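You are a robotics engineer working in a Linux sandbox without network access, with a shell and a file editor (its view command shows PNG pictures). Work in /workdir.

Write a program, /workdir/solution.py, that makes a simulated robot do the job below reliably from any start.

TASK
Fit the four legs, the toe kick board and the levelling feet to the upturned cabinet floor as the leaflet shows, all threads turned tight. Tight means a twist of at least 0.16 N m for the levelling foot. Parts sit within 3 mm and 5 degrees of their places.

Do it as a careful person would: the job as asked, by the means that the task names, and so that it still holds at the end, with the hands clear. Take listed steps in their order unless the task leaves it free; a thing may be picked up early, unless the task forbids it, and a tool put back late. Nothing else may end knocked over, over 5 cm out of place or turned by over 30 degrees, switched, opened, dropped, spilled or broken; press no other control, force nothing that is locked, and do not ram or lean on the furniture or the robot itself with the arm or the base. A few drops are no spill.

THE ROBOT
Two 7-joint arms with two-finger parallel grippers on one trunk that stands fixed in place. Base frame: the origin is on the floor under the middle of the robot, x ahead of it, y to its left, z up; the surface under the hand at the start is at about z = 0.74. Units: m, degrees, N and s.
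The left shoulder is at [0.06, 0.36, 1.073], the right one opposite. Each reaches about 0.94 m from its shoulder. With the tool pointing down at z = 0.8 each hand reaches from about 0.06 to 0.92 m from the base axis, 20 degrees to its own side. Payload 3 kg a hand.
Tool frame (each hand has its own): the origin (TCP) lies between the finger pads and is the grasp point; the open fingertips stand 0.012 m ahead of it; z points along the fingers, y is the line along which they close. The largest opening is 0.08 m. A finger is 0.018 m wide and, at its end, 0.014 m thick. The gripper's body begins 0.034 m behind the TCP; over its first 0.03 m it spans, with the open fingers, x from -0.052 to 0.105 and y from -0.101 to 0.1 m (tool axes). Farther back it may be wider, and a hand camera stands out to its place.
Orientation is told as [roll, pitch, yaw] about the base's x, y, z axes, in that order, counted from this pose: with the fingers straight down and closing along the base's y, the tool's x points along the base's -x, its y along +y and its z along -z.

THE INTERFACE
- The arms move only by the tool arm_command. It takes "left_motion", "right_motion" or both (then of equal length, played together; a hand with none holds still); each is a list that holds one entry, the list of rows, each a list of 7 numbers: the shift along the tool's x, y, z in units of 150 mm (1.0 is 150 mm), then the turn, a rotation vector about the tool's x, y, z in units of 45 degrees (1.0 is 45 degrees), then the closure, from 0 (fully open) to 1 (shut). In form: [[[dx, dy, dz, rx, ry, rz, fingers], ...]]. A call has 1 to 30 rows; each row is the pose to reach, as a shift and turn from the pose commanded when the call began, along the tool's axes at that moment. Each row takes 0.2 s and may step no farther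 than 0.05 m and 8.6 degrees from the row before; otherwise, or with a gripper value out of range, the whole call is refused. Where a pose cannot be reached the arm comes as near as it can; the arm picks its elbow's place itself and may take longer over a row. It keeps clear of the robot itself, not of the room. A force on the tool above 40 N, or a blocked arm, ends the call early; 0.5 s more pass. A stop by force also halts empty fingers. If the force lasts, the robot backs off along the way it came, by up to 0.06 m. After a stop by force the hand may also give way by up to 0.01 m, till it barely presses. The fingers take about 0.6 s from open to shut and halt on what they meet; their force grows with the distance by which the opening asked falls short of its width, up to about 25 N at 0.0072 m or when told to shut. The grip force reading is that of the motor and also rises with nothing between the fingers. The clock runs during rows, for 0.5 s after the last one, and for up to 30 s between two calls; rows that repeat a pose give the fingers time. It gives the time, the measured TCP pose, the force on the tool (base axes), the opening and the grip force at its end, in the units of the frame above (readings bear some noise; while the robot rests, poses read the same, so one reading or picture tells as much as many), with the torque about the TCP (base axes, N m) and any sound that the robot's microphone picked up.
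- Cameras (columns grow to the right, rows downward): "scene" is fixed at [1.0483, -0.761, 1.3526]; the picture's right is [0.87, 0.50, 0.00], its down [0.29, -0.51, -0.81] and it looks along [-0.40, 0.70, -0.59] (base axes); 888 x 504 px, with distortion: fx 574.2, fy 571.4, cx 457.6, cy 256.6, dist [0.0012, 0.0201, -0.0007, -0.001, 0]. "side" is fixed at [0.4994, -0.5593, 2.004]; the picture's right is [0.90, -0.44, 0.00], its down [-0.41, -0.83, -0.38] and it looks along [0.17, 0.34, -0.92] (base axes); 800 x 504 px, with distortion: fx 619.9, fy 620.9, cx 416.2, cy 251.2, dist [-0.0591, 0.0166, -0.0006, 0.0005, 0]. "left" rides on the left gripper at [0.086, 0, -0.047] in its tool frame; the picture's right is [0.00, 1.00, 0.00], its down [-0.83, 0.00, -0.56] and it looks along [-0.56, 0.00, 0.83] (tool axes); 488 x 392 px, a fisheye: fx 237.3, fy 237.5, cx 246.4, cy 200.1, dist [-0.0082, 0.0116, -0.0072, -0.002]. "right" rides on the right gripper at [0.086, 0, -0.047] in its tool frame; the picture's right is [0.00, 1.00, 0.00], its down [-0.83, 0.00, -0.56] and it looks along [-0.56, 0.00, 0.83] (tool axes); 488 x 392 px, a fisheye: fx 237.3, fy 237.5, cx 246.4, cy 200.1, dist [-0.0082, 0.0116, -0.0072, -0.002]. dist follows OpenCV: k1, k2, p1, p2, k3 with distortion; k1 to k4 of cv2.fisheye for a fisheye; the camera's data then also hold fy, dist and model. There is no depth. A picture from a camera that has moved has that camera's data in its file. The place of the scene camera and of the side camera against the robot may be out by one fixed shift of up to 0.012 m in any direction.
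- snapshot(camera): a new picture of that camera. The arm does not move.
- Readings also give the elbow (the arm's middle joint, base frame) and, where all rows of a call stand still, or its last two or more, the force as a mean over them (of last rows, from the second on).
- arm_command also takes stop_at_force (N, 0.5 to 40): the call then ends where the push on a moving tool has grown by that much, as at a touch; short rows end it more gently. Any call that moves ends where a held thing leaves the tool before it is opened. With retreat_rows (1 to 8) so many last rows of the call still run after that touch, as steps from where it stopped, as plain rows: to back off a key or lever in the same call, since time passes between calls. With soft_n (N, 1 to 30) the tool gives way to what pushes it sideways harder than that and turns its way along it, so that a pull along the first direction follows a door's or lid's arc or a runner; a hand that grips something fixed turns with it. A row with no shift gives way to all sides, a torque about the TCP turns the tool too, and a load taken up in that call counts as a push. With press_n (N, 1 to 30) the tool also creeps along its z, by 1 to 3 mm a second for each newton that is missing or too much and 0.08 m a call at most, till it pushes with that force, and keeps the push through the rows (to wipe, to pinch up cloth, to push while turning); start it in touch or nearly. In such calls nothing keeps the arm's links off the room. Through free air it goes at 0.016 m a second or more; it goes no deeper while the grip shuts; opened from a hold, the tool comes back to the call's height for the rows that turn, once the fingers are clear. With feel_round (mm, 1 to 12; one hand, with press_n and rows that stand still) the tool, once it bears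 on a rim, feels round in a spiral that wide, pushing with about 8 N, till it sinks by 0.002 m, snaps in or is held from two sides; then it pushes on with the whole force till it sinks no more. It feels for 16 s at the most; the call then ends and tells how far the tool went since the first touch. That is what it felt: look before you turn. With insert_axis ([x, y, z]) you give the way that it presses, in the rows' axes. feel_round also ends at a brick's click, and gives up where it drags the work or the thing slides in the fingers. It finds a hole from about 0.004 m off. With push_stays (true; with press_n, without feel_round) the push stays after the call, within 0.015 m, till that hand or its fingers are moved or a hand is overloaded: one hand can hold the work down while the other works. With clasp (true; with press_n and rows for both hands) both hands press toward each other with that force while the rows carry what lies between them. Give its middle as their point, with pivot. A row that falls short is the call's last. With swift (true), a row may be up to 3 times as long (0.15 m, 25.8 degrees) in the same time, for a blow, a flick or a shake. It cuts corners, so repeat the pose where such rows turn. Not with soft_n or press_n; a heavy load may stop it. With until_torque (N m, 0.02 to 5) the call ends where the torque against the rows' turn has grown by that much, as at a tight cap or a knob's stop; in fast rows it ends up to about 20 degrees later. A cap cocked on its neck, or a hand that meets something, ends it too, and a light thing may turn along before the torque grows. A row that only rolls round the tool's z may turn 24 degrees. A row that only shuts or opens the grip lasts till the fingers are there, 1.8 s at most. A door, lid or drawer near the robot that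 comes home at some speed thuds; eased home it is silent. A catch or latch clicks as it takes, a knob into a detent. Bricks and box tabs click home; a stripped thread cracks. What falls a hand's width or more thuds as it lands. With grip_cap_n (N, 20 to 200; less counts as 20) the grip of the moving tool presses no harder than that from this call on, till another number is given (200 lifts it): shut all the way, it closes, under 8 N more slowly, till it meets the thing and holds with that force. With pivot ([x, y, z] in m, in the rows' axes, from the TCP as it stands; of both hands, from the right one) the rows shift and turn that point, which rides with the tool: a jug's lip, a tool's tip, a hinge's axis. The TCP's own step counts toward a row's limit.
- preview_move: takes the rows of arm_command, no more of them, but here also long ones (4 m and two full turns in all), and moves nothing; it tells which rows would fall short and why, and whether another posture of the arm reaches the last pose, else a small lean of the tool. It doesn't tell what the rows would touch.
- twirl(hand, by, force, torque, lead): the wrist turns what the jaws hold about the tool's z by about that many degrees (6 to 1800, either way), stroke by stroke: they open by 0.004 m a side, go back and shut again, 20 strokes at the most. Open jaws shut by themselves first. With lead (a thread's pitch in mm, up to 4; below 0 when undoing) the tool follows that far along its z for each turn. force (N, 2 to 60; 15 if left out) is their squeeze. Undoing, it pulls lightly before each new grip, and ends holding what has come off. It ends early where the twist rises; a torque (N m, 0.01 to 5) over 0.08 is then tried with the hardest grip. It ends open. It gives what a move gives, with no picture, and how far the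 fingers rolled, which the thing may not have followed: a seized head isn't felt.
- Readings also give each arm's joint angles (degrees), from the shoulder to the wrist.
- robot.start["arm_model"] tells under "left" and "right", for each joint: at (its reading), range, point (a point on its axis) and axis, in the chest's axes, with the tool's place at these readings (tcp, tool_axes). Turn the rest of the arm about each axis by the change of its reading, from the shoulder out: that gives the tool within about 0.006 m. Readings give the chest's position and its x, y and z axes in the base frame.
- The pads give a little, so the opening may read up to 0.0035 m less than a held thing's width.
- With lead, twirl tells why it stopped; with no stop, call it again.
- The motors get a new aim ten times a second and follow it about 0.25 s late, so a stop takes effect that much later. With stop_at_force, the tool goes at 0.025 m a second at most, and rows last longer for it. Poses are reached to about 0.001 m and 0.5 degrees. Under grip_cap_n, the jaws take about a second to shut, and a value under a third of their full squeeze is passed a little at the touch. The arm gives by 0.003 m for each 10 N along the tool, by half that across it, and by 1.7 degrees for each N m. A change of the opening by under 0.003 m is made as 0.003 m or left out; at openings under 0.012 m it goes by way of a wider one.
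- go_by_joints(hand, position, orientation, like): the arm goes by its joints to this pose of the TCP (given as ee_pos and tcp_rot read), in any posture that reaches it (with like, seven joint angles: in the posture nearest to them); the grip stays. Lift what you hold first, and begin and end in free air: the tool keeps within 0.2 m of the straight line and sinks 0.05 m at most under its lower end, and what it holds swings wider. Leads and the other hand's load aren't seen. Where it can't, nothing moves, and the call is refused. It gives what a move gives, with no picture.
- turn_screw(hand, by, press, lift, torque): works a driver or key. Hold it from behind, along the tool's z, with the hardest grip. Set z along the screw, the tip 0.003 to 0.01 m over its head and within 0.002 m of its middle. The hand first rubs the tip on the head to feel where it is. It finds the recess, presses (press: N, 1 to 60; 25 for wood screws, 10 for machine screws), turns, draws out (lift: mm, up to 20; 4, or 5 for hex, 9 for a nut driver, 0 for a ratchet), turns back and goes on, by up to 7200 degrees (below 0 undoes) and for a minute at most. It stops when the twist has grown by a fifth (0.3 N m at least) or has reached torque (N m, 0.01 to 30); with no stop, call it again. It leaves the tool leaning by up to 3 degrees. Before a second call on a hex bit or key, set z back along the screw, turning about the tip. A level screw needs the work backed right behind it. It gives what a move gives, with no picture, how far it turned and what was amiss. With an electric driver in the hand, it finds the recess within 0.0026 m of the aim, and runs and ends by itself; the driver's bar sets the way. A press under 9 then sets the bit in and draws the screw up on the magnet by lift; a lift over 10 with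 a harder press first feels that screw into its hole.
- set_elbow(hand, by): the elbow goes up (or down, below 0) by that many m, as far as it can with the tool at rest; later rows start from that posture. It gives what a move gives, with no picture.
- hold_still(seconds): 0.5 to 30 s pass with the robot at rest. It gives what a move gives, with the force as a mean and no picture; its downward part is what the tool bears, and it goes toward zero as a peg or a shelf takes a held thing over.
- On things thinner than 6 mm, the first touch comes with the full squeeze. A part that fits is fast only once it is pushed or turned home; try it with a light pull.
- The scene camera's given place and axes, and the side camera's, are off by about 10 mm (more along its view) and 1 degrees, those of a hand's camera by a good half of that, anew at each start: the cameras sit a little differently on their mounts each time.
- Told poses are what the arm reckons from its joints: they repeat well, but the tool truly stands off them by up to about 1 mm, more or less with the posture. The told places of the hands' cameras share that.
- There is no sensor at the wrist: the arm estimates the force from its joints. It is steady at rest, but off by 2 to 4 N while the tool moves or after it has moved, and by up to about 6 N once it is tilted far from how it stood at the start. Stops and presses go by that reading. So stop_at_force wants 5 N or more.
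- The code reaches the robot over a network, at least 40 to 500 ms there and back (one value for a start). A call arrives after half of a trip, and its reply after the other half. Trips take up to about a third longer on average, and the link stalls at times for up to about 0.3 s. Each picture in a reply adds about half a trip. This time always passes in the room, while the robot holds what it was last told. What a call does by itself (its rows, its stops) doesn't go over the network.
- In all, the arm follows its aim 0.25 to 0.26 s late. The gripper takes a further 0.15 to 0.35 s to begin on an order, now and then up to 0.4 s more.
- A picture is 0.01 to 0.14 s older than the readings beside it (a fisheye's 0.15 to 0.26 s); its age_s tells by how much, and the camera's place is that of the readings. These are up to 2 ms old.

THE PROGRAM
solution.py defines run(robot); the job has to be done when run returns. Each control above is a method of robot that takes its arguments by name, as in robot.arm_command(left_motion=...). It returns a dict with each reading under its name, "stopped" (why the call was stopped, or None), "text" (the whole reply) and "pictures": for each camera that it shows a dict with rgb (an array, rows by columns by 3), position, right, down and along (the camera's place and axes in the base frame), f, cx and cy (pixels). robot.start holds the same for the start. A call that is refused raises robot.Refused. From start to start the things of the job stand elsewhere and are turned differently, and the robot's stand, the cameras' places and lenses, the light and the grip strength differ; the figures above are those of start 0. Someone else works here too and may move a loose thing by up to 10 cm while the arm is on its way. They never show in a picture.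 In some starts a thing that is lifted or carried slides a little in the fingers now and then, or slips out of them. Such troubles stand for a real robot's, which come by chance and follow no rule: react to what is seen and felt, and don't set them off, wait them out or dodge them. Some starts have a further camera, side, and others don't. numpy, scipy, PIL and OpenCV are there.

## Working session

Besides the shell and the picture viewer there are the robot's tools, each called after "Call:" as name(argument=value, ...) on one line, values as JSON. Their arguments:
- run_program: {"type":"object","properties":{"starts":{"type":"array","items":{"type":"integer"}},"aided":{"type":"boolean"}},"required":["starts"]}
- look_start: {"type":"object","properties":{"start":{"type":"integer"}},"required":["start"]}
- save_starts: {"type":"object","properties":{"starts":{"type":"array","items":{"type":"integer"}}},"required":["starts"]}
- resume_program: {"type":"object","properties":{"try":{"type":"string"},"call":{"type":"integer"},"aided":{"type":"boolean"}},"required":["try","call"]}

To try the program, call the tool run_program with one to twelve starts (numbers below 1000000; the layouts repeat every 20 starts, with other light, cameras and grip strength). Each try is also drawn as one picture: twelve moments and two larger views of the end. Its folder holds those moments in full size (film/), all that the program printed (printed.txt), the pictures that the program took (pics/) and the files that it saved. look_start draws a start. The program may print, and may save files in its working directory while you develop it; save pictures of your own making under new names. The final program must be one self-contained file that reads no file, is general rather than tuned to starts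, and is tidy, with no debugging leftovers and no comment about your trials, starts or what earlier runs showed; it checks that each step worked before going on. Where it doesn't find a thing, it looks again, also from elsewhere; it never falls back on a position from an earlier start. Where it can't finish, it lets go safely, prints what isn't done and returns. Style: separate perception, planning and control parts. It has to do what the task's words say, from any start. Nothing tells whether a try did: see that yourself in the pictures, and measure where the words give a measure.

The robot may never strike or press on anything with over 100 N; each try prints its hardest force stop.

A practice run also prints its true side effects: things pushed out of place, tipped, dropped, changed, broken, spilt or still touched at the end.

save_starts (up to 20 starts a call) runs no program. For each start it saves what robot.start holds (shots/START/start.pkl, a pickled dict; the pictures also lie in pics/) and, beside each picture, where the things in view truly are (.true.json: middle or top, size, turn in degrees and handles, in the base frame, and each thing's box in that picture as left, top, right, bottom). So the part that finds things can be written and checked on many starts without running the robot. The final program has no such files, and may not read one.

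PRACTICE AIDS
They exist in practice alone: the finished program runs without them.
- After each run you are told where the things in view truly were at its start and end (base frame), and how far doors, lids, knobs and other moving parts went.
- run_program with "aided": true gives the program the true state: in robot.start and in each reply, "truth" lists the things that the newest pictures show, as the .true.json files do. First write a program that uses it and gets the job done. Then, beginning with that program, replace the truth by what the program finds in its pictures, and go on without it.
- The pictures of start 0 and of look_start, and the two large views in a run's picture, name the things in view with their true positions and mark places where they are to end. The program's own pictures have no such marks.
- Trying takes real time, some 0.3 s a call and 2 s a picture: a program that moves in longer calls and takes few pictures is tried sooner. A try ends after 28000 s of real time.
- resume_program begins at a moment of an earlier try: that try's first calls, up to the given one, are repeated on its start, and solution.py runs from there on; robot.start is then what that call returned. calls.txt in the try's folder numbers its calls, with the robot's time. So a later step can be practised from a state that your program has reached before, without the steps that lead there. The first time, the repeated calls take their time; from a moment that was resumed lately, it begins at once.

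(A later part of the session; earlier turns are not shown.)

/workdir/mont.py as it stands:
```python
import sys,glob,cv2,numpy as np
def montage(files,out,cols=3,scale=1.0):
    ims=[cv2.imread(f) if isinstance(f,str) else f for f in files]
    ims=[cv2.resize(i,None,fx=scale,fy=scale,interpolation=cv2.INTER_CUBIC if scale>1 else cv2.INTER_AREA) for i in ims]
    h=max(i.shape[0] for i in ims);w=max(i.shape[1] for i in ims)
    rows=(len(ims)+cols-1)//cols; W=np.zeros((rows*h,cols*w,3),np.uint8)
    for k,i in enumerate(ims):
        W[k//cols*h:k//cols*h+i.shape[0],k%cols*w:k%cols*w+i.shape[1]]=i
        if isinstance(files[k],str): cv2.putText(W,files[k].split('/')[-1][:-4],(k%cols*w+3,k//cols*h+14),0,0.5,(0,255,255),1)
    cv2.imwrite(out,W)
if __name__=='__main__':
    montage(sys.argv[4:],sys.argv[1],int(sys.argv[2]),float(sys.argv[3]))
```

View /workdir/pics/m.png

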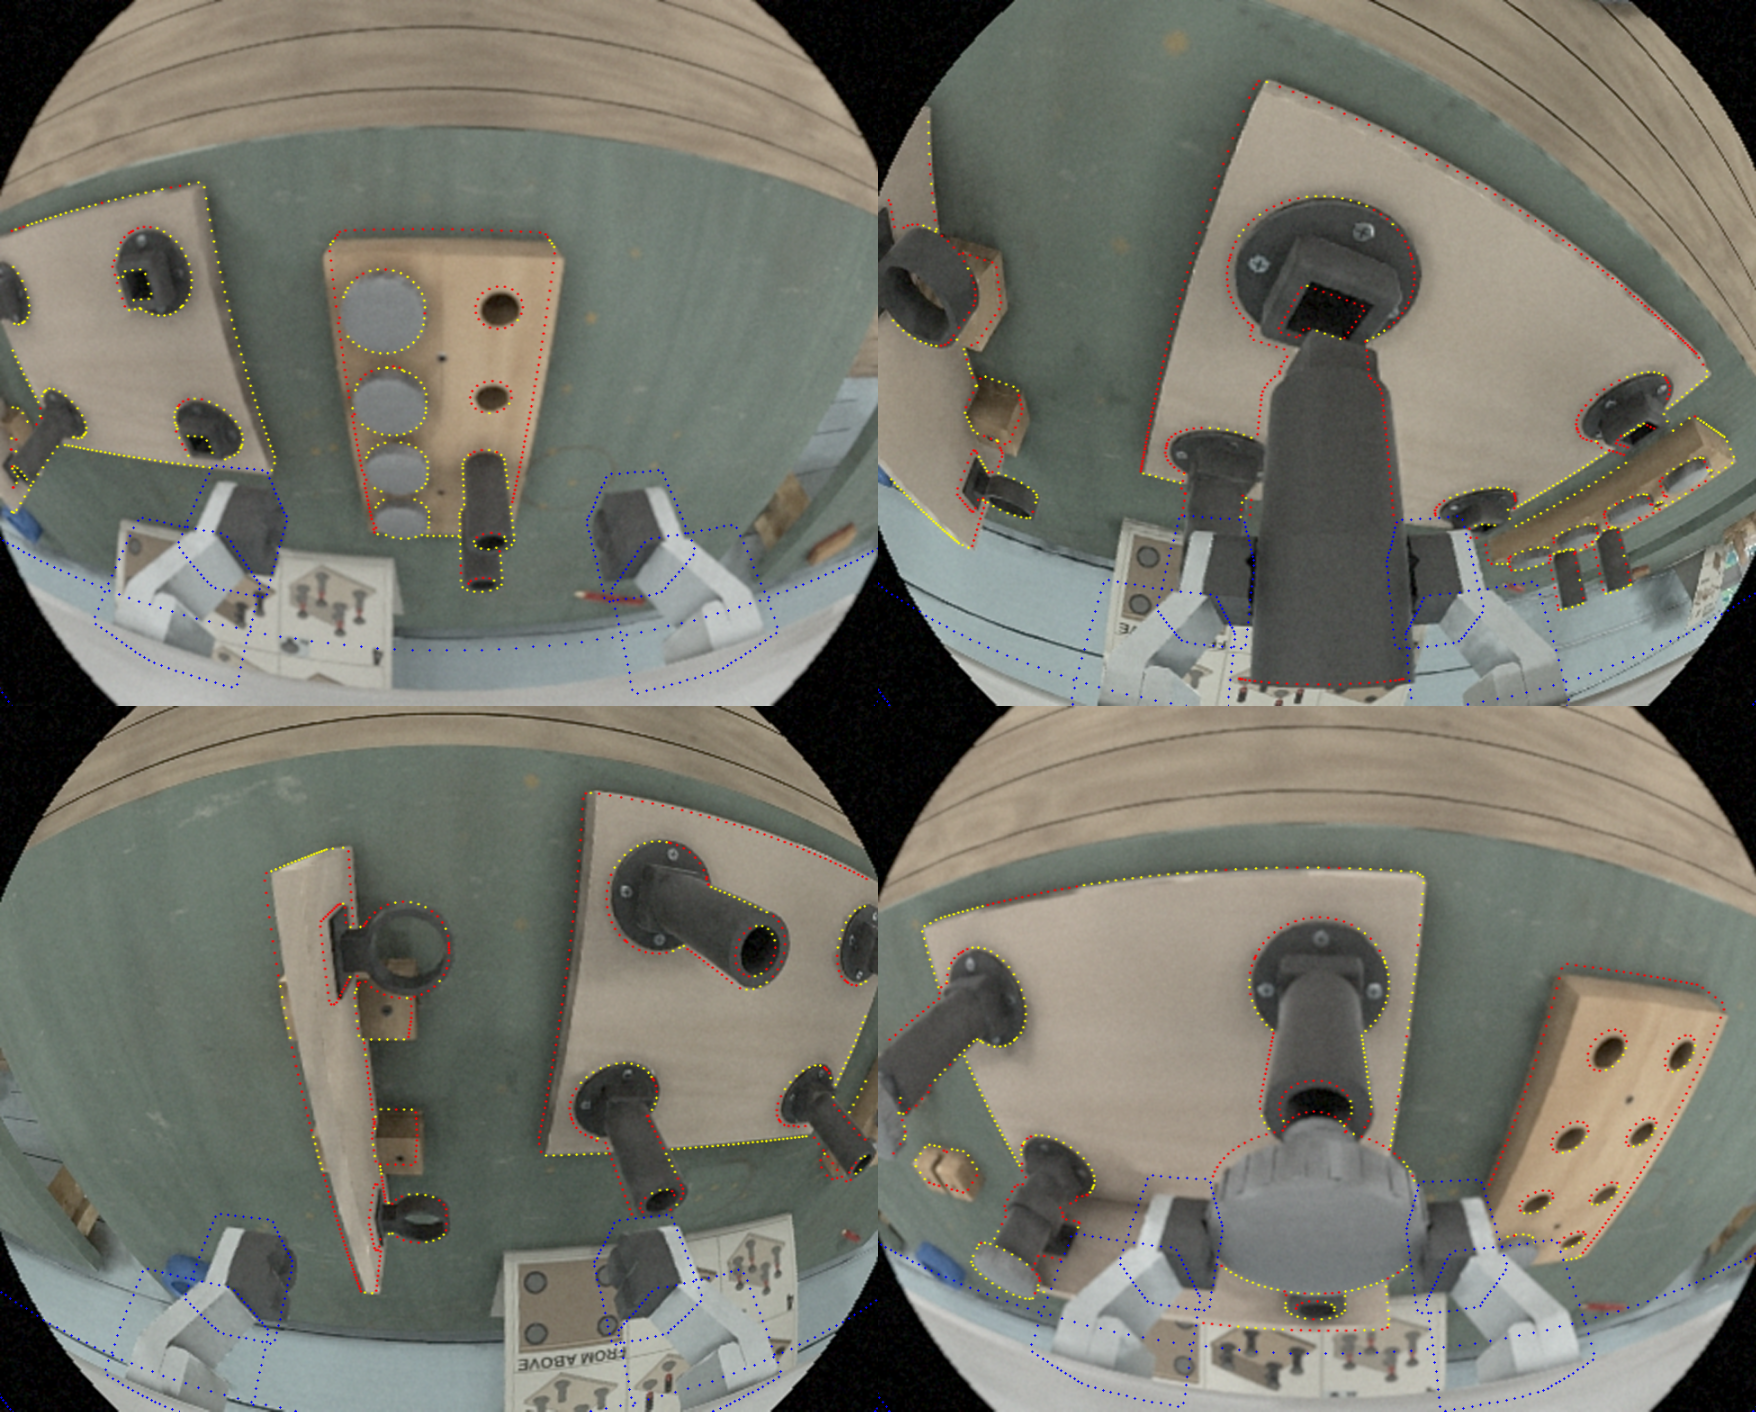

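```bash
cd /workdir && ls -la && cat src/p1_model.py
```

```text
total 116
drwxr-xr-x  7 agent agent 4096 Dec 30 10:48 .
drwxr-xr-x 22 root  root  4096 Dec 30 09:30 ..
-rw-r--r--  1 agent agent 4896 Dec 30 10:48 cal.pkl
-rw-r--r--  1 agent agent 1471 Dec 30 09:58 cam.py
-rw-r--r--  1 agent agent  974 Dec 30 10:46 col.py
-rw-r--r--  1 agent agent 1667 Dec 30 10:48 dev.py
-rw-r--r--  1 agent agent 1454 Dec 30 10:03 exp1.py
-rw-r--r--  1 agent agent 1320 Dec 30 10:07 exp2.py
-rw-r--r--  1 agent agent 1690 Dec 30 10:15 exp3.py
-rw-r--r--  1 agent agent  995 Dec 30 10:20 exp4.py
-rw-r--r--  1 agent agent 4798 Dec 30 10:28 exp5.py
-rw-r--r--  1 agent agent 4271 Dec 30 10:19 fit0.py
-rw-r--r--  1 agent agent  220 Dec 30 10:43 lg.py
-rw-r--r--  1 agent agent  753 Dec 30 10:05 mont.py
drwxr-xr-x  2 agent agent 4096 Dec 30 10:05 pics
drwxr-xr-x 24 agent agent 4096 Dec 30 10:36 runs
drwxr-xr-x 22 agent agent 4096 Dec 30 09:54 shots
-rw-r--r--  1 agent agent 7933 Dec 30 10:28 solution.py
drwxr-xr-x  2 agent agent 4096 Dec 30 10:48 src
drwxr-xr-x  3 agent agent 4096 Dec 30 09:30 start0
-rw-r--r--  1 agent agent  812 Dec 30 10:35 surv.py
-rw-r--r--  1 agent agent  948 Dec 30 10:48 t1.py
-rw-r--r--  1 agent agent 2947 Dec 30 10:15 xlib.py
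"""Fits four legs, the toe kick board and four levelling feet to an upturned cabinet floor.

The file has five parts: the shapes of the things, perception (hand cameras), planning (grasps
and paths), control (the arms) and the job itself.  Units are metres, degrees and newtons; a
pose is a 4 x 4 matrix in the base frame.
"""
import itertools
from collections import namedtuple

import cv2
import numpy as np
from scipy.ndimage import map_coordinates
from scipy.spatial.transform import Rotation

# =============================================================================================
# Geometry and the shapes of the things
# =============================================================================================

X, Y, Z = np.eye(3)


def unit(v):
    return v / np.maximum(np.linalg.norm(v, axis=-1, keepdims=True), 1e-12)


def wrap(degrees, period=360.0):
    return (degrees + period / 2) % period - period / 2


def angle_between(a, b):
    return np.degrees(np.arccos(np.clip(np.sum(unit(a) * unit(b), axis=-1), -1, 1)))


def turn(axis, degrees):
    """The pose that turns about an axis through the origin."""
    pose = np.eye(4)
    pose[:3, :3] = Rotation.from_rotvec(np.radians(degrees) * unit(np.asarray(axis, float))).as_matrix()
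    return pose


def shift(*vector):
    pose = np.eye(4)
    pose[:3, 3] = np.ravel(vector)
    return pose


def upright(position, yaw=0.0):
    return shift(position) @ turn(Z, yaw)


def yaw_of(pose):
    return np.degrees(np.arctan2(pose[1, 0] - pose[0, 1], pose[0, 0] + pose[1, 1]))


def tilt_of(pose):
    return angle_between(pose[:3, 2], Z)


def transform(pose, points):
    return np.asarray(points) @ pose[:3, :3].T + pose[:3, 3]


def invert(pose):
    inverse = np.eye(4)
    inverse[:3, :3] = pose[:3, :3].T
    inverse[:3, 3] = -pose[:3, :3].T @ pose[:3, 3]
    return inverse


def distance(a, b):
    return np.linalg.norm(a[:3, 3] - b[:3, 3])


def rotation_between(a, b):
    """The turn from pose a to pose b, as a rotation vector in degrees along a's axes."""
    return Rotation.from_matrix(a[:3, :3].T @ b[:3, :3]).as_rotvec(degrees=True)


# A solid is a box or an upright cylinder in its thing's frame.
Solid = namedtuple("Solid", "round centre half colour")


def box(colour, x, y, z):
    low, high = np.sort([x, y, z], axis=1).T
    return Solid(False, (low + high) / 2, (high - low) / 2, colour)


def cylinder(colour, radius, z, at=(0.0, 0.0)):
    return Solid(True, np.array([*at, np.mean(z)]), np.array([radius, radius, (z[1] - z[0]) / 2]), colour)


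def span(middle, width):
    return middle - width / 2, middle + width / 2


TABLE_Z = 0.74
FLOOR_THICKNESS, SOCKET_HEIGHT, SOCKET_WIDTH = 0.018, 0.022, 0.037
SOCKETS = [(0.105, 0.075), (0.105, -0.075), (-0.105, 0.075), (-0.105, -0.075)]
LEG_RADIUS, LEG_HEIGHT, SPIGOT_LENGTH = 0.017, 0.073, 0.017
FOOT_RADIUS, FOOT_THICKNESS, STUD_LENGTH = 0.025, 0.013, 0.024
THREAD_LENGTH, THREAD_PITCH_MM = 0.012, 4
BOARD_LENGTH, BOARD_THICKNESS, BOARD_HEIGHT = 0.304, 0.012, 0.092
RING_OFFSET, RING_RADIUS, RING_Z = 0.040, 0.022, (-0.006, 0.010)
RACK_HEIGHT, HOLDER_SEAT = 0.030, 0.008
HOLES = {"leg": [(x, 0.035) for x in (-0.105, -0.035, 0.035, 0.105)],
         "foot": [(x, -0.035) for x in (-0.105, -0.035, 0.035, 0.105)]}

# Origins: the floor's and the rack's at the middle of the top face, a leg's at its shoulder,
# a foot's under its disc, the board's in the middle of its plate, the holder's on the table.
SHAPES = {
    "floor": [box("wood", span(0, 0.304), span(0, 0.26), (-FLOOR_THICKNESS, 0))] + [
        solid for x, y in SOCKETS for solid in (
            cylinder("black", 0.034, (0, 0.004), (x, y)),
            box("black", span(x, SOCKET_WIDTH), span(y, SOCKET_WIDTH), (0, SOCKET_HEIGHT)),
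            box("hollow", span(x, 0.022), span(y, 0.022), span(SOCKET_HEIGHT, 0.0002)))],
    "rack": [box("oak", span(0, 0.29), span(0, 0.13), (-RACK_HEIGHT, 0))] + [
        cylinder("hole", 0.0145, span(0, 0.0002), at) for at in HOLES["leg"] + HOLES["foot"]],
    "holder": [box("oak", span(x, 0.03), (0.007 * side, 0.037 * side), (0, 0.03))
               for x in (-0.055, 0.055) for side in (-1, 1)],
    "leg": [cylinder("black", LEG_RADIUS, (0, LEG_HEIGHT)),
            box("black", span(0, 0.02), span(0, 0.02), (-SPIGOT_LENGTH, 0)),
            cylinder("hollow", 0.011, span(LEG_HEIGHT, 0.0002))],
    "foot": [cylinder("grey", FOOT_RADIUS, (0, FOOT_THICKNESS)),
             cylinder("grey", 0.009, (-STUD_LENGTH, 0))],
    "board": [box("wood", span(0, BOARD_LENGTH), span(0, BOARD_THICKNESS), span(0, BOARD_HEIGHT))] + [
        solid for x in (-0.105, 0.105) for solid in (
            cylinder("black", RING_RADIUS, RING_Z, (x, -RING_OFFSET)),
            box("black", span(x, 0.02), (-0.021, -0.006), RING_Z),
            box("black", span(x, 0.04), (-0.009, -0.006), span(np.mean(RING_Z), 0.036)))],
}


def gripper_solids(opening):
    """The gripper's body and fingers in the tool frame."""
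    solids = [box("gripper", (-0.033, 0.033), (-0.102, 0.102), (-0.11, -0.034))]
    for side in (-1, 1):
        inner = opening / 2
        solids += [box("gripper", span(0, 0.02), (side * inner, side * (inner + 0.015)), (-0.012, 0.012)),
                   box("gripper", span(0, 0.024), (side * (inner + 0.003), side * (inner + 0.027)),
                       (-0.036, -0.008))]
    return solids


class Thing:
    """A rigid thing and the pose that it is believed to have."""

    def __init__(self, kind, pose, solids=None):
        self.kind, self.pose, self.solids = kind, pose, solids or SHAPES[kind]

    def at(self, pose):
        return Thing(self.kind, pose, self.solids)


def signed_distance(solid, points):
    """The distance from points, given in its thing's frame, to a solid; below 0 inside."""
    local = points - solid.centre
    if solid.round:
        gap = np.stack([np.hypot(local[..., 0], local[..., 1]) - solid.half[0],
                        np.abs(local[..., 2]) - solid.half[2]], axis=-1)
    else:
        gap = np.abs(local) - solid.half
    return np.linalg.norm(np.maximum(gap, 0), axis=-1) + np.minimum(gap.max(axis=-1), 0)


def surface_points(solids, spacing):
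    """Points spread over the surfaces of some solids."""
    points = []
    for solid in solids:
        steps = [np.linspace(-1, 1, max(2, int(np.ceil(2 * h / spacing)) + 1)) for h in solid.half]
        grid = np.array(list(itertools.product(*steps)))
        grid = grid[np.abs(grid).max(axis=1) == 1]
        if solid.round:
            grid[:, :2] = unit(grid[:, :2]) * np.abs(grid[:, :2]).max(axis=1, keepdims=True)
        points.append(solid.centre + grid * solid.half)
    return np.vstack(points)
```

```bash
cd /workdir && cat src/p2_perception.py && cat dev.py t1.py lg.py
```

```text
# =============================================================================================
# Perception
# =============================================================================================

# Colours against the table top's, as logarithms: brightness, red over blue, green over both.
# Each has its usual value and the range of its brightness from shade to gloss.
Colour = namedtuple("Colour", "usual darkest brightest")
COLOURS = {
    "table": Colour((0.0, 0.0, 0.0), -0.7, 0.3),
    "wood": Colour((0.35, 0.24, -0.09), -0.3, 0.7),
    "oak": Colour((0.3, 0.47, -0.065), -0.5, 0.6),
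    "grey": Colour((0.0, -0.01, -0.10), -0.4, 0.35),
    "black": Colour((-0.75, 0.02, -0.10), -2.0, -0.45),
    "hollow": Colour((-1.3, 0.02, -0.10), -3.0, -0.6),
    "hole": Colour((-0.9, 0.4, -0.07), -2.5, -0.4),
    "gripper": Colour((0.7, 0.0, -0.10), 0.5, 1.2),
}
COLOUR_NAMES = list(COLOURS)
USUAL_COLOURS = np.array([colour.usual for colour in COLOURS.values()])
COLOUR_AXES = np.array([[1 / 3, 1 / 3, 1 / 3], [1, 0, -1], [-0.5, 1, -0.5]])
COLOUR_WEIGHTS = np.array([1.0, 1.6, 3.5])
TABLE, GRIPPER = COLOUR_NAMES.index("table"), COLOUR_NAMES.index("gripper")


class HandCamera:
    """A fisheye camera on a gripper, with the correction found for the way it sits."""

    def __init__(self, picture):
        self.focal = np.array([picture["f"], picture["fy"]])
        self.centre = np.array([picture["cx"], picture["cy"]])
        self.distortion = np.asarray(picture["dist"], float)
        self.correction = np.eye(4)
        rows, columns = picture["rgb"].shape[:2]
        self.pixel_rays = self._rays(np.dstack(np.meshgrid(np.arange(columns), np.arange(rows))))
        rim = cv2.blur(picture["rgb"].max(axis=2), (5, 5)) <= 6
        rim &= angle_between(self.pixel_rays, Z) > 45
        self.field = cv2.erode(np.uint8(~rim), np.ones((13, 13), np.uint8), borderValue=0) > 0

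    def _bend(self, angle):
        return angle * np.polyval([*self.distortion[::-1], 1], angle ** 2)

    def _rays(self, pixels):
        flat = (pixels - self.centre) / self.focal
        angles = np.linspace(0, 1.35, 200)
        angle = np.interp(np.linalg.norm(flat, axis=-1), self._bend(angles), angles)[..., None]
        return np.concatenate([unit(flat) * np.sin(angle), np.cos(angle)], axis=-1)

    def project(self, points):
        angle = np.arctan2(np.linalg.norm(points[..., :2], axis=-1), points[..., 2])
        bent = self._bend(np.minimum(angle, 1.35))[..., None]
        return unit(points[..., :2]) * bent * self.focal + self.centre


class View:
    """One picture of a hand camera, its colours set against the table top's."""

    def __init__(self, camera, picture, tool, opening):
        self.camera = camera
        self.gripper = Thing("gripper", tool, gripper_solids(opening))
        self.told_pose = shift(picture["position"])
        self.told_pose[:3, :3] = Rotation.from_matrix(
            np.column_stack([picture["right"], picture["down"], picture["along"]])).as_matrix()
        rgb = picture["rgb"].astype(np.float32) + 4
        smooth = np.log(cv2.GaussianBlur(rgb, (0, 0), 1.2))
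        table = self._table_colour(smooth)
        self.tones = (smooth - table) @ COLOUR_AXES.T
        self.levels = cv2.GaussianBlur(rgb, (0, 0), 0.7) / np.exp(table)

    def _table_colour(self, log_rgb):
        """The table top is the greenest of the large surfaces under the camera."""
        downward = self.camera.pixel_rays @ self.told_pose[2, :3] < -0.45
        pixels = log_rgb[self.camera.field & downward]
        green = pixels @ COLOUR_AXES[2]
        return np.median(pixels[green > np.percentile(green, 95) - 0.04], axis=0)

    @property
    def pose(self):
        return self.told_pose @ self.camera.correction

    def project(self, points):
        return self.camera.project(transform(invert(self.pose), points))

    def sample(self, image, pixels):
        """An image's values at these pixels; 0 outside the camera's field."""
        rows, columns = image.shape[:2]
        u = np.clip(np.rint(pixels[..., 0]).astype(int), 0, columns - 1)
        v = np.clip(np.rint(pixels[..., 1]).astype(int), 0, rows - 1)
        return image[v, u] * self.camera.field[v, u]

    def likeness(self, name):
        """For each pixel, from 0 to 1, how well it has this colour."""
        usual, darkest, brightest = COLOURS[name]
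        light = self.tones[..., 0]
        off = np.maximum(np.maximum(darkest - light, light - brightest), 0) / 0.12
        grain = 1 + np.maximum(-light - 0.4, 0) * 1.5
        hue = (self.tones[..., 1:] - usual[1:]) / (0.09, 0.04) / grain[..., None]
        return np.exp(-0.5 * (off ** 2 + np.sum(hue ** 2, axis=-1)))

    def expected_colours(self, things):
        """For each pixel, the colour that it would have if the things were as believed."""
        rays = self.camera.pixel_rays[::2, ::2]
        colours, _ = cast(things + [self.gripper], self.pose[:3, 3], rays.reshape(-1, 3) @ self.pose[:3, :3].T)
        colours = colours.reshape(rays.shape[:2]).repeat(2, axis=0).repeat(2, axis=1)
        return colours[:self.tones.shape[0], :self.tones.shape[1]]


# ---- What a camera would see

def entry_depths(solid, origin, rays):
    """How far along each ray a solid is entered (all in its thing's frame); inf for a miss."""
    start = origin - solid.centre
    rays = np.where(np.abs(rays) < 1e-9, 1e-9, rays)
    a, b = (-solid.half - start) / rays, (solid.half - start) / rays
    near, far = np.minimum(a, b).max(axis=1), np.maximum(a, b).min(axis=1)
    if solid.round:
        square = np.sum(rays[:, :2] ** 2, axis=1)
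        middle = -(rays[:, :2] @ start[:2]) / square
        chord = middle ** 2 - (start[:2] @ start[:2] - solid.half[0] ** 2) / square
        root = np.sqrt(np.maximum(chord, 0))
        near = np.maximum(near, middle - root)
        far = np.where(chord > 0, np.minimum(far, middle + root), -np.inf)
    return np.where((near < far) & (near > 0), near, np.inf)


def cast(things, origin, rays):
    """The colour that each ray meets first, and the index of the thing (-1: the table)."""
    depth = np.full(len(rays), np.inf)
    colours, owners = np.full(len(rays), TABLE), np.full(len(rays), -1)
    for index, thing in enumerate(things):
        start, local = transform(invert(thing.pose), origin), rays @ thing.pose[:3, :3]
        for solid in thing.solids:
            offset = solid.centre - start
            near = np.flatnonzero(offset @ offset - (local @ offset) ** 2 <= solid.half @ solid.half)
            if len(near):
                entry = entry_depths(solid, start, local[near])
                first = entry < depth[near]
                depth[near[first]] = entry[first]
                colours[near[first]], owners[near[first]] = COLOUR_NAMES.index(solid.colour), index
    return colours, owners


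def outline(solid, eye, spacing):
    """Points of a solid's outline as seen from an eye, with tangents and outward directions."""
    eye = eye - solid.centre
    pieces = []

    def line(middle, axis, outward):
        count = max(2, int(2 * solid.half[axis] / spacing))
        along = np.eye(3)[axis]
        steps = ((np.arange(count) + 0.5) / count * 2 - 1) * solid.half[axis]
        pieces.append((middle + np.outer(steps, along), np.tile(along, (count, 1)), np.tile(outward, (count, 1))))

    if solid.round:
        radius = solid.half[0]
        angles = np.linspace(0, 2 * np.pi, max(12, int(2 * np.pi * radius / spacing)), endpoint=False)
        normals = np.column_stack([np.cos(angles), np.sin(angles), 0 * angles])
        for end in (-1, 1):
            rim = normals[(normals @ eye > radius) != (end * eye[2] > solid.half[2])]
            pieces.append((rim * radius + end * solid.half[2] * Z, rim[:, [1, 0, 2]] * (-1, 1, 0), rim + end * Z))
        reach = np.hypot(eye[0], eye[1])
        if reach > radius and solid.half[2] > 0.001:
            for side in (-1, 1):
                angle = np.arctan2(eye[1], eye[0]) + side * np.arccos(radius / reach)
                normal = np.array([np.cos(angle), np.sin(angle), 0])
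                line(normal * radius, 2, normal)
    else:
        for axis, one, other in itertools.product(range(3), (-1, 1), (-1, 1)):
            i, j = (axis + 1) % 3, (axis + 2) % 3
            if solid.half[axis] > 0.001 and (one * eye[i] > solid.half[i]) != (other * eye[j] > solid.half[j]):
                outward = np.eye(3)[i] * one + np.eye(3)[j] * other
                line(outward * solid.half, axis, outward)
    if not pieces:
        return np.zeros((3, 0, 3))
    points, tangents, outwards = (np.vstack(part) for part in zip(*pieces))
    return np.array([points + solid.centre, tangents, outwards])


Edges = namedtuple("Edges", "points pixels normals inside outside")


def visible_edges(view, thing, scene):
    """The points of a thing's outline that should show in a view as a step in colour."""
    eye = view.pose[:3, 3]
    local_eye = transform(invert(thing.pose), eye)
    outlines = [outline(solid, local_eye, 0.018 * np.linalg.norm(local_eye - solid.centre))
                for solid in thing.solids]
    own = np.concatenate([np.full(part.shape[1], COLOUR_NAMES.index(solid.colour))
                          for solid, part in zip(thing.solids, outlines)])
    points, tangents, outwards = np.concatenate(outlines, axis=1) @ thing.pose[:3, :3].T
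    points = points + thing.pose[:3, 3]
    rays = unit(points - eye)
    across = unit(np.cross(rays, tangents))
    across *= np.sign(np.sum(across * outwards, axis=1, keepdims=True))
    things = [thing] + [other for other in scene if other is not thing] + [view.gripper]
    probes = [rays + step * across for step in (-0.005, 0.006, 0.016)]
    colours, owners = cast(things, eye, unit(np.vstack(probes)))
    inside, outside, beyond = colours.reshape(3, -1)
    pixels = view.project(points)
    keep = ((owners[:len(points)] == 0) & (inside == own) & (outside != inside) & (outside == beyond)
            & (outside != GRIPPER) & view.sample(view.camera.field, pixels))
    along = unit(view.project(points + 1e-4 * tangents) - pixels)
    normals = along[:, ::-1] * (1, -1)
    normals *= np.sign(np.sum(normals * (view.project(points + 1e-4 * across) - pixels), axis=1, keepdims=True))
    return Edges(points[keep], pixels[keep], normals[keep], inside[keep], outside[keep])


def measure_edges(view, edges, window):
    """How many pixels outward of each expected edge the real one lies, and whether it shows."""
    steps = np.arange(-window - 1.5, window + 1.6, 0.5)
    pixels = edges.pixels[:, None] + steps[:, None] * edges.normals[:, None]
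    profile = np.stack([map_coordinates(view.levels[..., c], [pixels[..., 1], pixels[..., 0]], order=1,
                                        mode="nearest") for c in range(3)], axis=-1)
    levels = np.exp(USUAL_COLOURS @ np.linalg.inv(COLOUR_AXES).T)
    middle = (levels[edges.inside] + levels[edges.outside]) / 2
    metric = COLOUR_AXES * COLOUR_WEIGHTS[:, None]
    step = (levels[edges.outside] - levels[edges.inside]) / middle @ metric.T
    profile = np.einsum("nsc,nc->ns", profile / middle[:, None] @ metric.T, step)
    slope = (profile[:, 4:] - profile[:, :-4]) / np.sum(step ** 2, axis=1, keepdims=True)
    steps = steps[2:-2]
    peaks = (slope[:, 1:-1] >= slope[:, :-2]) & (slope[:, 1:-1] > slope[:, 2:])
    merit = np.minimum(slope[:, 1:-1], 0.8) * np.exp(-0.4 * (steps[1:-1] / window) ** 2) * peaks
    best, rows = merit.argmax(axis=1) + 1, np.arange(len(slope))
    before, peak, after = (slope[rows, best + k] for k in (-1, 0, 1))
    offset = steps[best] + 0.25 * (after - before) / np.maximum(2 * peak - before - after, 1e-6)
    return offset, peaks[rows, best - 1] & (peak > 0.15)


# ---- Fitting poses to outlines

def slide(direction, metres):
    """A freedom of a pose, as a twist as large as it is likely to be: a shift ..."""
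    return np.concatenate([np.asarray(direction) * metres, np.zeros(3)])


def swing(axis, point, degrees):
    """... or a turn about an axis through a point."""
    spin = np.asarray(axis) * np.radians(degrees)
    return np.concatenate([np.cross(point, spin), spin])


def freedoms(pose, metres, degrees):
    """Shifts along and turns about a pose's own axes, each as large as given."""
    axes = pose[:3, :3].T
    return ([slide(axis, size) for axis, size in zip(axes, metres) if size]
            + [swing(axis, pose[:3, 3], size) for axis, size in zip(axes, degrees) if size])


def on_table(thing, metres=0.01, degrees=4.0):
    return freedoms(thing.pose, (metres, metres, 0), (0, 0, degrees))


def moved(pose, twists, amounts):
    """A pose after so much of each twist."""
    twist = amounts @ np.asarray(twists)
    position = pose[:3, 3]
    result = turn(twist[3:], np.degrees(np.linalg.norm(twist[3:]))) @ pose
    result[:3, 3] = position + twist[:3] + np.cross(twist[3:], position)
    return result


def edge_motion(view, edges, twists):
    """By how many pixels each edge moves outward for each twist."""
    twists = np.asarray(twists)
    velocity = twists[None, :, :3] + np.cross(twists[None, :, 3:], edges.points[:, None])
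    motion = view.project(edges.points[:, None] + 0.01 * velocity) - edges.pixels[:, None]
    return np.einsum("nkc,nc->nk", motion, edges.normals) / 0.01


def fit(views, scene, free, windows=(8, 5, 3, 2, 2), camera=None):
    """Moves the free things ({thing: twists}) till their outlines lie on the edges in the views.

    If a camera is given, the way it sits on its hand is fitted too.  Returns for each free thing
    the share of its expected edges that were found in place.
    """
    mount = freedoms(np.eye(4), [0.004] * 3, [0.5] * 3) if camera else []
    ends = np.cumsum([len(mount)] + [len(twists) for twists in free.values()])
    slots = {thing: slice(*ends[k:k + 2]) for k, thing in enumerate(free)}
    priors, amounts = {thing: thing.pose for thing in free}, np.zeros(ends[-1])
    for window in windows:
        slopes, offsets, hits = [np.zeros((0, len(amounts)))], [np.zeros(0)], {thing: [] for thing in free}
        for view, thing in itertools.product(views, free):
            edges = visible_edges(view, thing, scene)
            if not len(edges.points):
                continue
            offset, shown = measure_edges(view, edges, window)
            slope = np.zeros((len(offset), len(amounts)))
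            slope[:, slots[thing]] = edge_motion(view, edges, free[thing])
            if camera:
                slope[:, :6] = -edge_motion(view, edges, freedoms(view.pose, [0.004] * 3, [0.5] * 3))
            slopes.append(slope[shown])
            offsets.append(offset[shown])
            hits[thing].extend(shown & (np.abs(offset) < 1.3))
        slope, offset, change = np.vstack(slopes), np.concatenate(offsets), np.zeros(len(amounts))
        for scale in np.geomspace(window, 0.25 * window, 5):
            weights = 1 / (1 + ((offset - slope @ change) / scale) ** 2) ** 2 / (0.5 * window) ** 2
            change = np.linalg.solve(slope.T * weights @ slope + np.eye(len(amounts)),
                                     slope.T * weights @ offset - amounts)
        amounts += change
        for thing, twists in free.items():
            thing.pose = moved(priors[thing], twists, amounts[slots[thing]])
        if camera:
            camera.correction = moved(np.eye(4), mount, amounts[:6])
    return {thing: sum(found) / (len(found) + 3) for thing, found in hits.items()}


import glob,numpy as np,cv2,time
for f in sorted(glob.glob('/workdir/src/p*.py')): exec(compile(open(f).read(),f,'exec'))
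import mont
from lg import *
np.set_printoptions(precision=2,suppress=True,linewidth=170)
def P4(p,R): T=shift(p); T[:3,:3]=R; return T
def mkview(cams,e):
    if e['h'] not in cams: cams[e['h']]=HandCamera(e['pic'])
    v=View(cams[e['h']],e['pic'],P4(e['p'],e['R']),e['w']); v.rgb=e['pic']['rgb']; return v
def from_truth(T):
    out=[]
    for t in T:
        n=t['name']; c=np.array(t['centre']); P=upright(c,t['yaw'])
        if t['tilt']>20: continue
        if 'floor' in n: out.append(Thing('floor',P@shift(0,0,-.002)))
        if 'leg' in n: out.append(Thing('leg',P@shift(0,0,-.028)))
        if 'foot' in n: out.append(Thing('foot',P@shift(0,0,.0053)))
        if 'board' in n: out.append(Thing('board',P@shift(0,.028,0)))
    return out+[Thing('rack',upright([.76,.1,.77])),Thing('holder',upright([.76,-.5,.74]))]
def draw(v,scene,things=None,s=2,grip=False):
    im=cv2.resize((255*(v.rgb/255.)**.7).astype('uint8'),None,fx=s,fy=s,interpolation=cv2.INTER_CUBIC)[...,::-1].copy()
    for t in things or scene:
        e=visible_edges(v,t,scene)
        if not len(e.points): continue
        o,k=measure_edges(v,e,2)
        for u,g in zip(e.pixels,k&(abs(o)<1.3)): cv2.circle(im,tuple(int(x) for x in ((u+.5)*s-.5)*4),3,(0,255,255) if g else (0,0,255),-1,cv2.LINE_AA,2)
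    if grip:
        for so in v.gripper.solids:
            P=outline(so,transform(invert(v.gripper.pose),v.pose[:3,3]),.002)[0]
            for u in v.project(transform(v.gripper.pose,P)): cv2.circle(im,tuple(int(x) for x in u*s),1,(255,0,0),-1)
    return im
from dev import *
import pickle
CAL={}
for s in STARTS:
    L=log(s); cams={}; out=f'{s:2d}'
    for h in('right','left'):
        E=[e for e in L if e['h']==h and e['tag'] in('cal','predrag','rack')]
        V=[mkview(cams,e) for e in E]; scene=from_truth(E[0]['truth']); fl=[t for t in scene if t.kind=='floor'][0]; p0=fl.pose
        t=time.time(); q=fit(V,scene,{fl:on_table(fl)},(14,10,6,4,3,2,2),cams[h])
        out+=f" {h[0]} q{q[fl]:.2f} d{(fl.pose-p0)[:2,3]*1e3} {yaw_of(fl.pose)-yaw_of(p0):.1f} cam{cams[h].correction[:3,3]*1e3}{rotation_between(np.eye(4),cams[h].correction)} {time.time()-t:.1f}s"
    CAL[s]={h:c.correction for h,c in cams.items()}; print(out)
    if s==3:
        ims=[]
        for tag in('rack','leg1 hover','board look','foot2 hover'):
            e=ent(s,tag)[0]; ims.append(draw(mkview(cams,e),from_truth(e['truth']),grip=True))
        mont.montage(ims,'pics/m.png',2,0.9)
pickle.dump(CAL,open('cal.pkl','wb'))
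import pickle,glob
def log(s): return pickle.load(open(glob.glob(f'/workdir/runs/01[01]_start{s}/log.pkl')[0],'rb'))
def ent(s,tag): return [e for e in log(s) if e['tag']==tag]
STARTS=[1,2,3,4,5,6,7,9,10,14,15,18,19,26]
```

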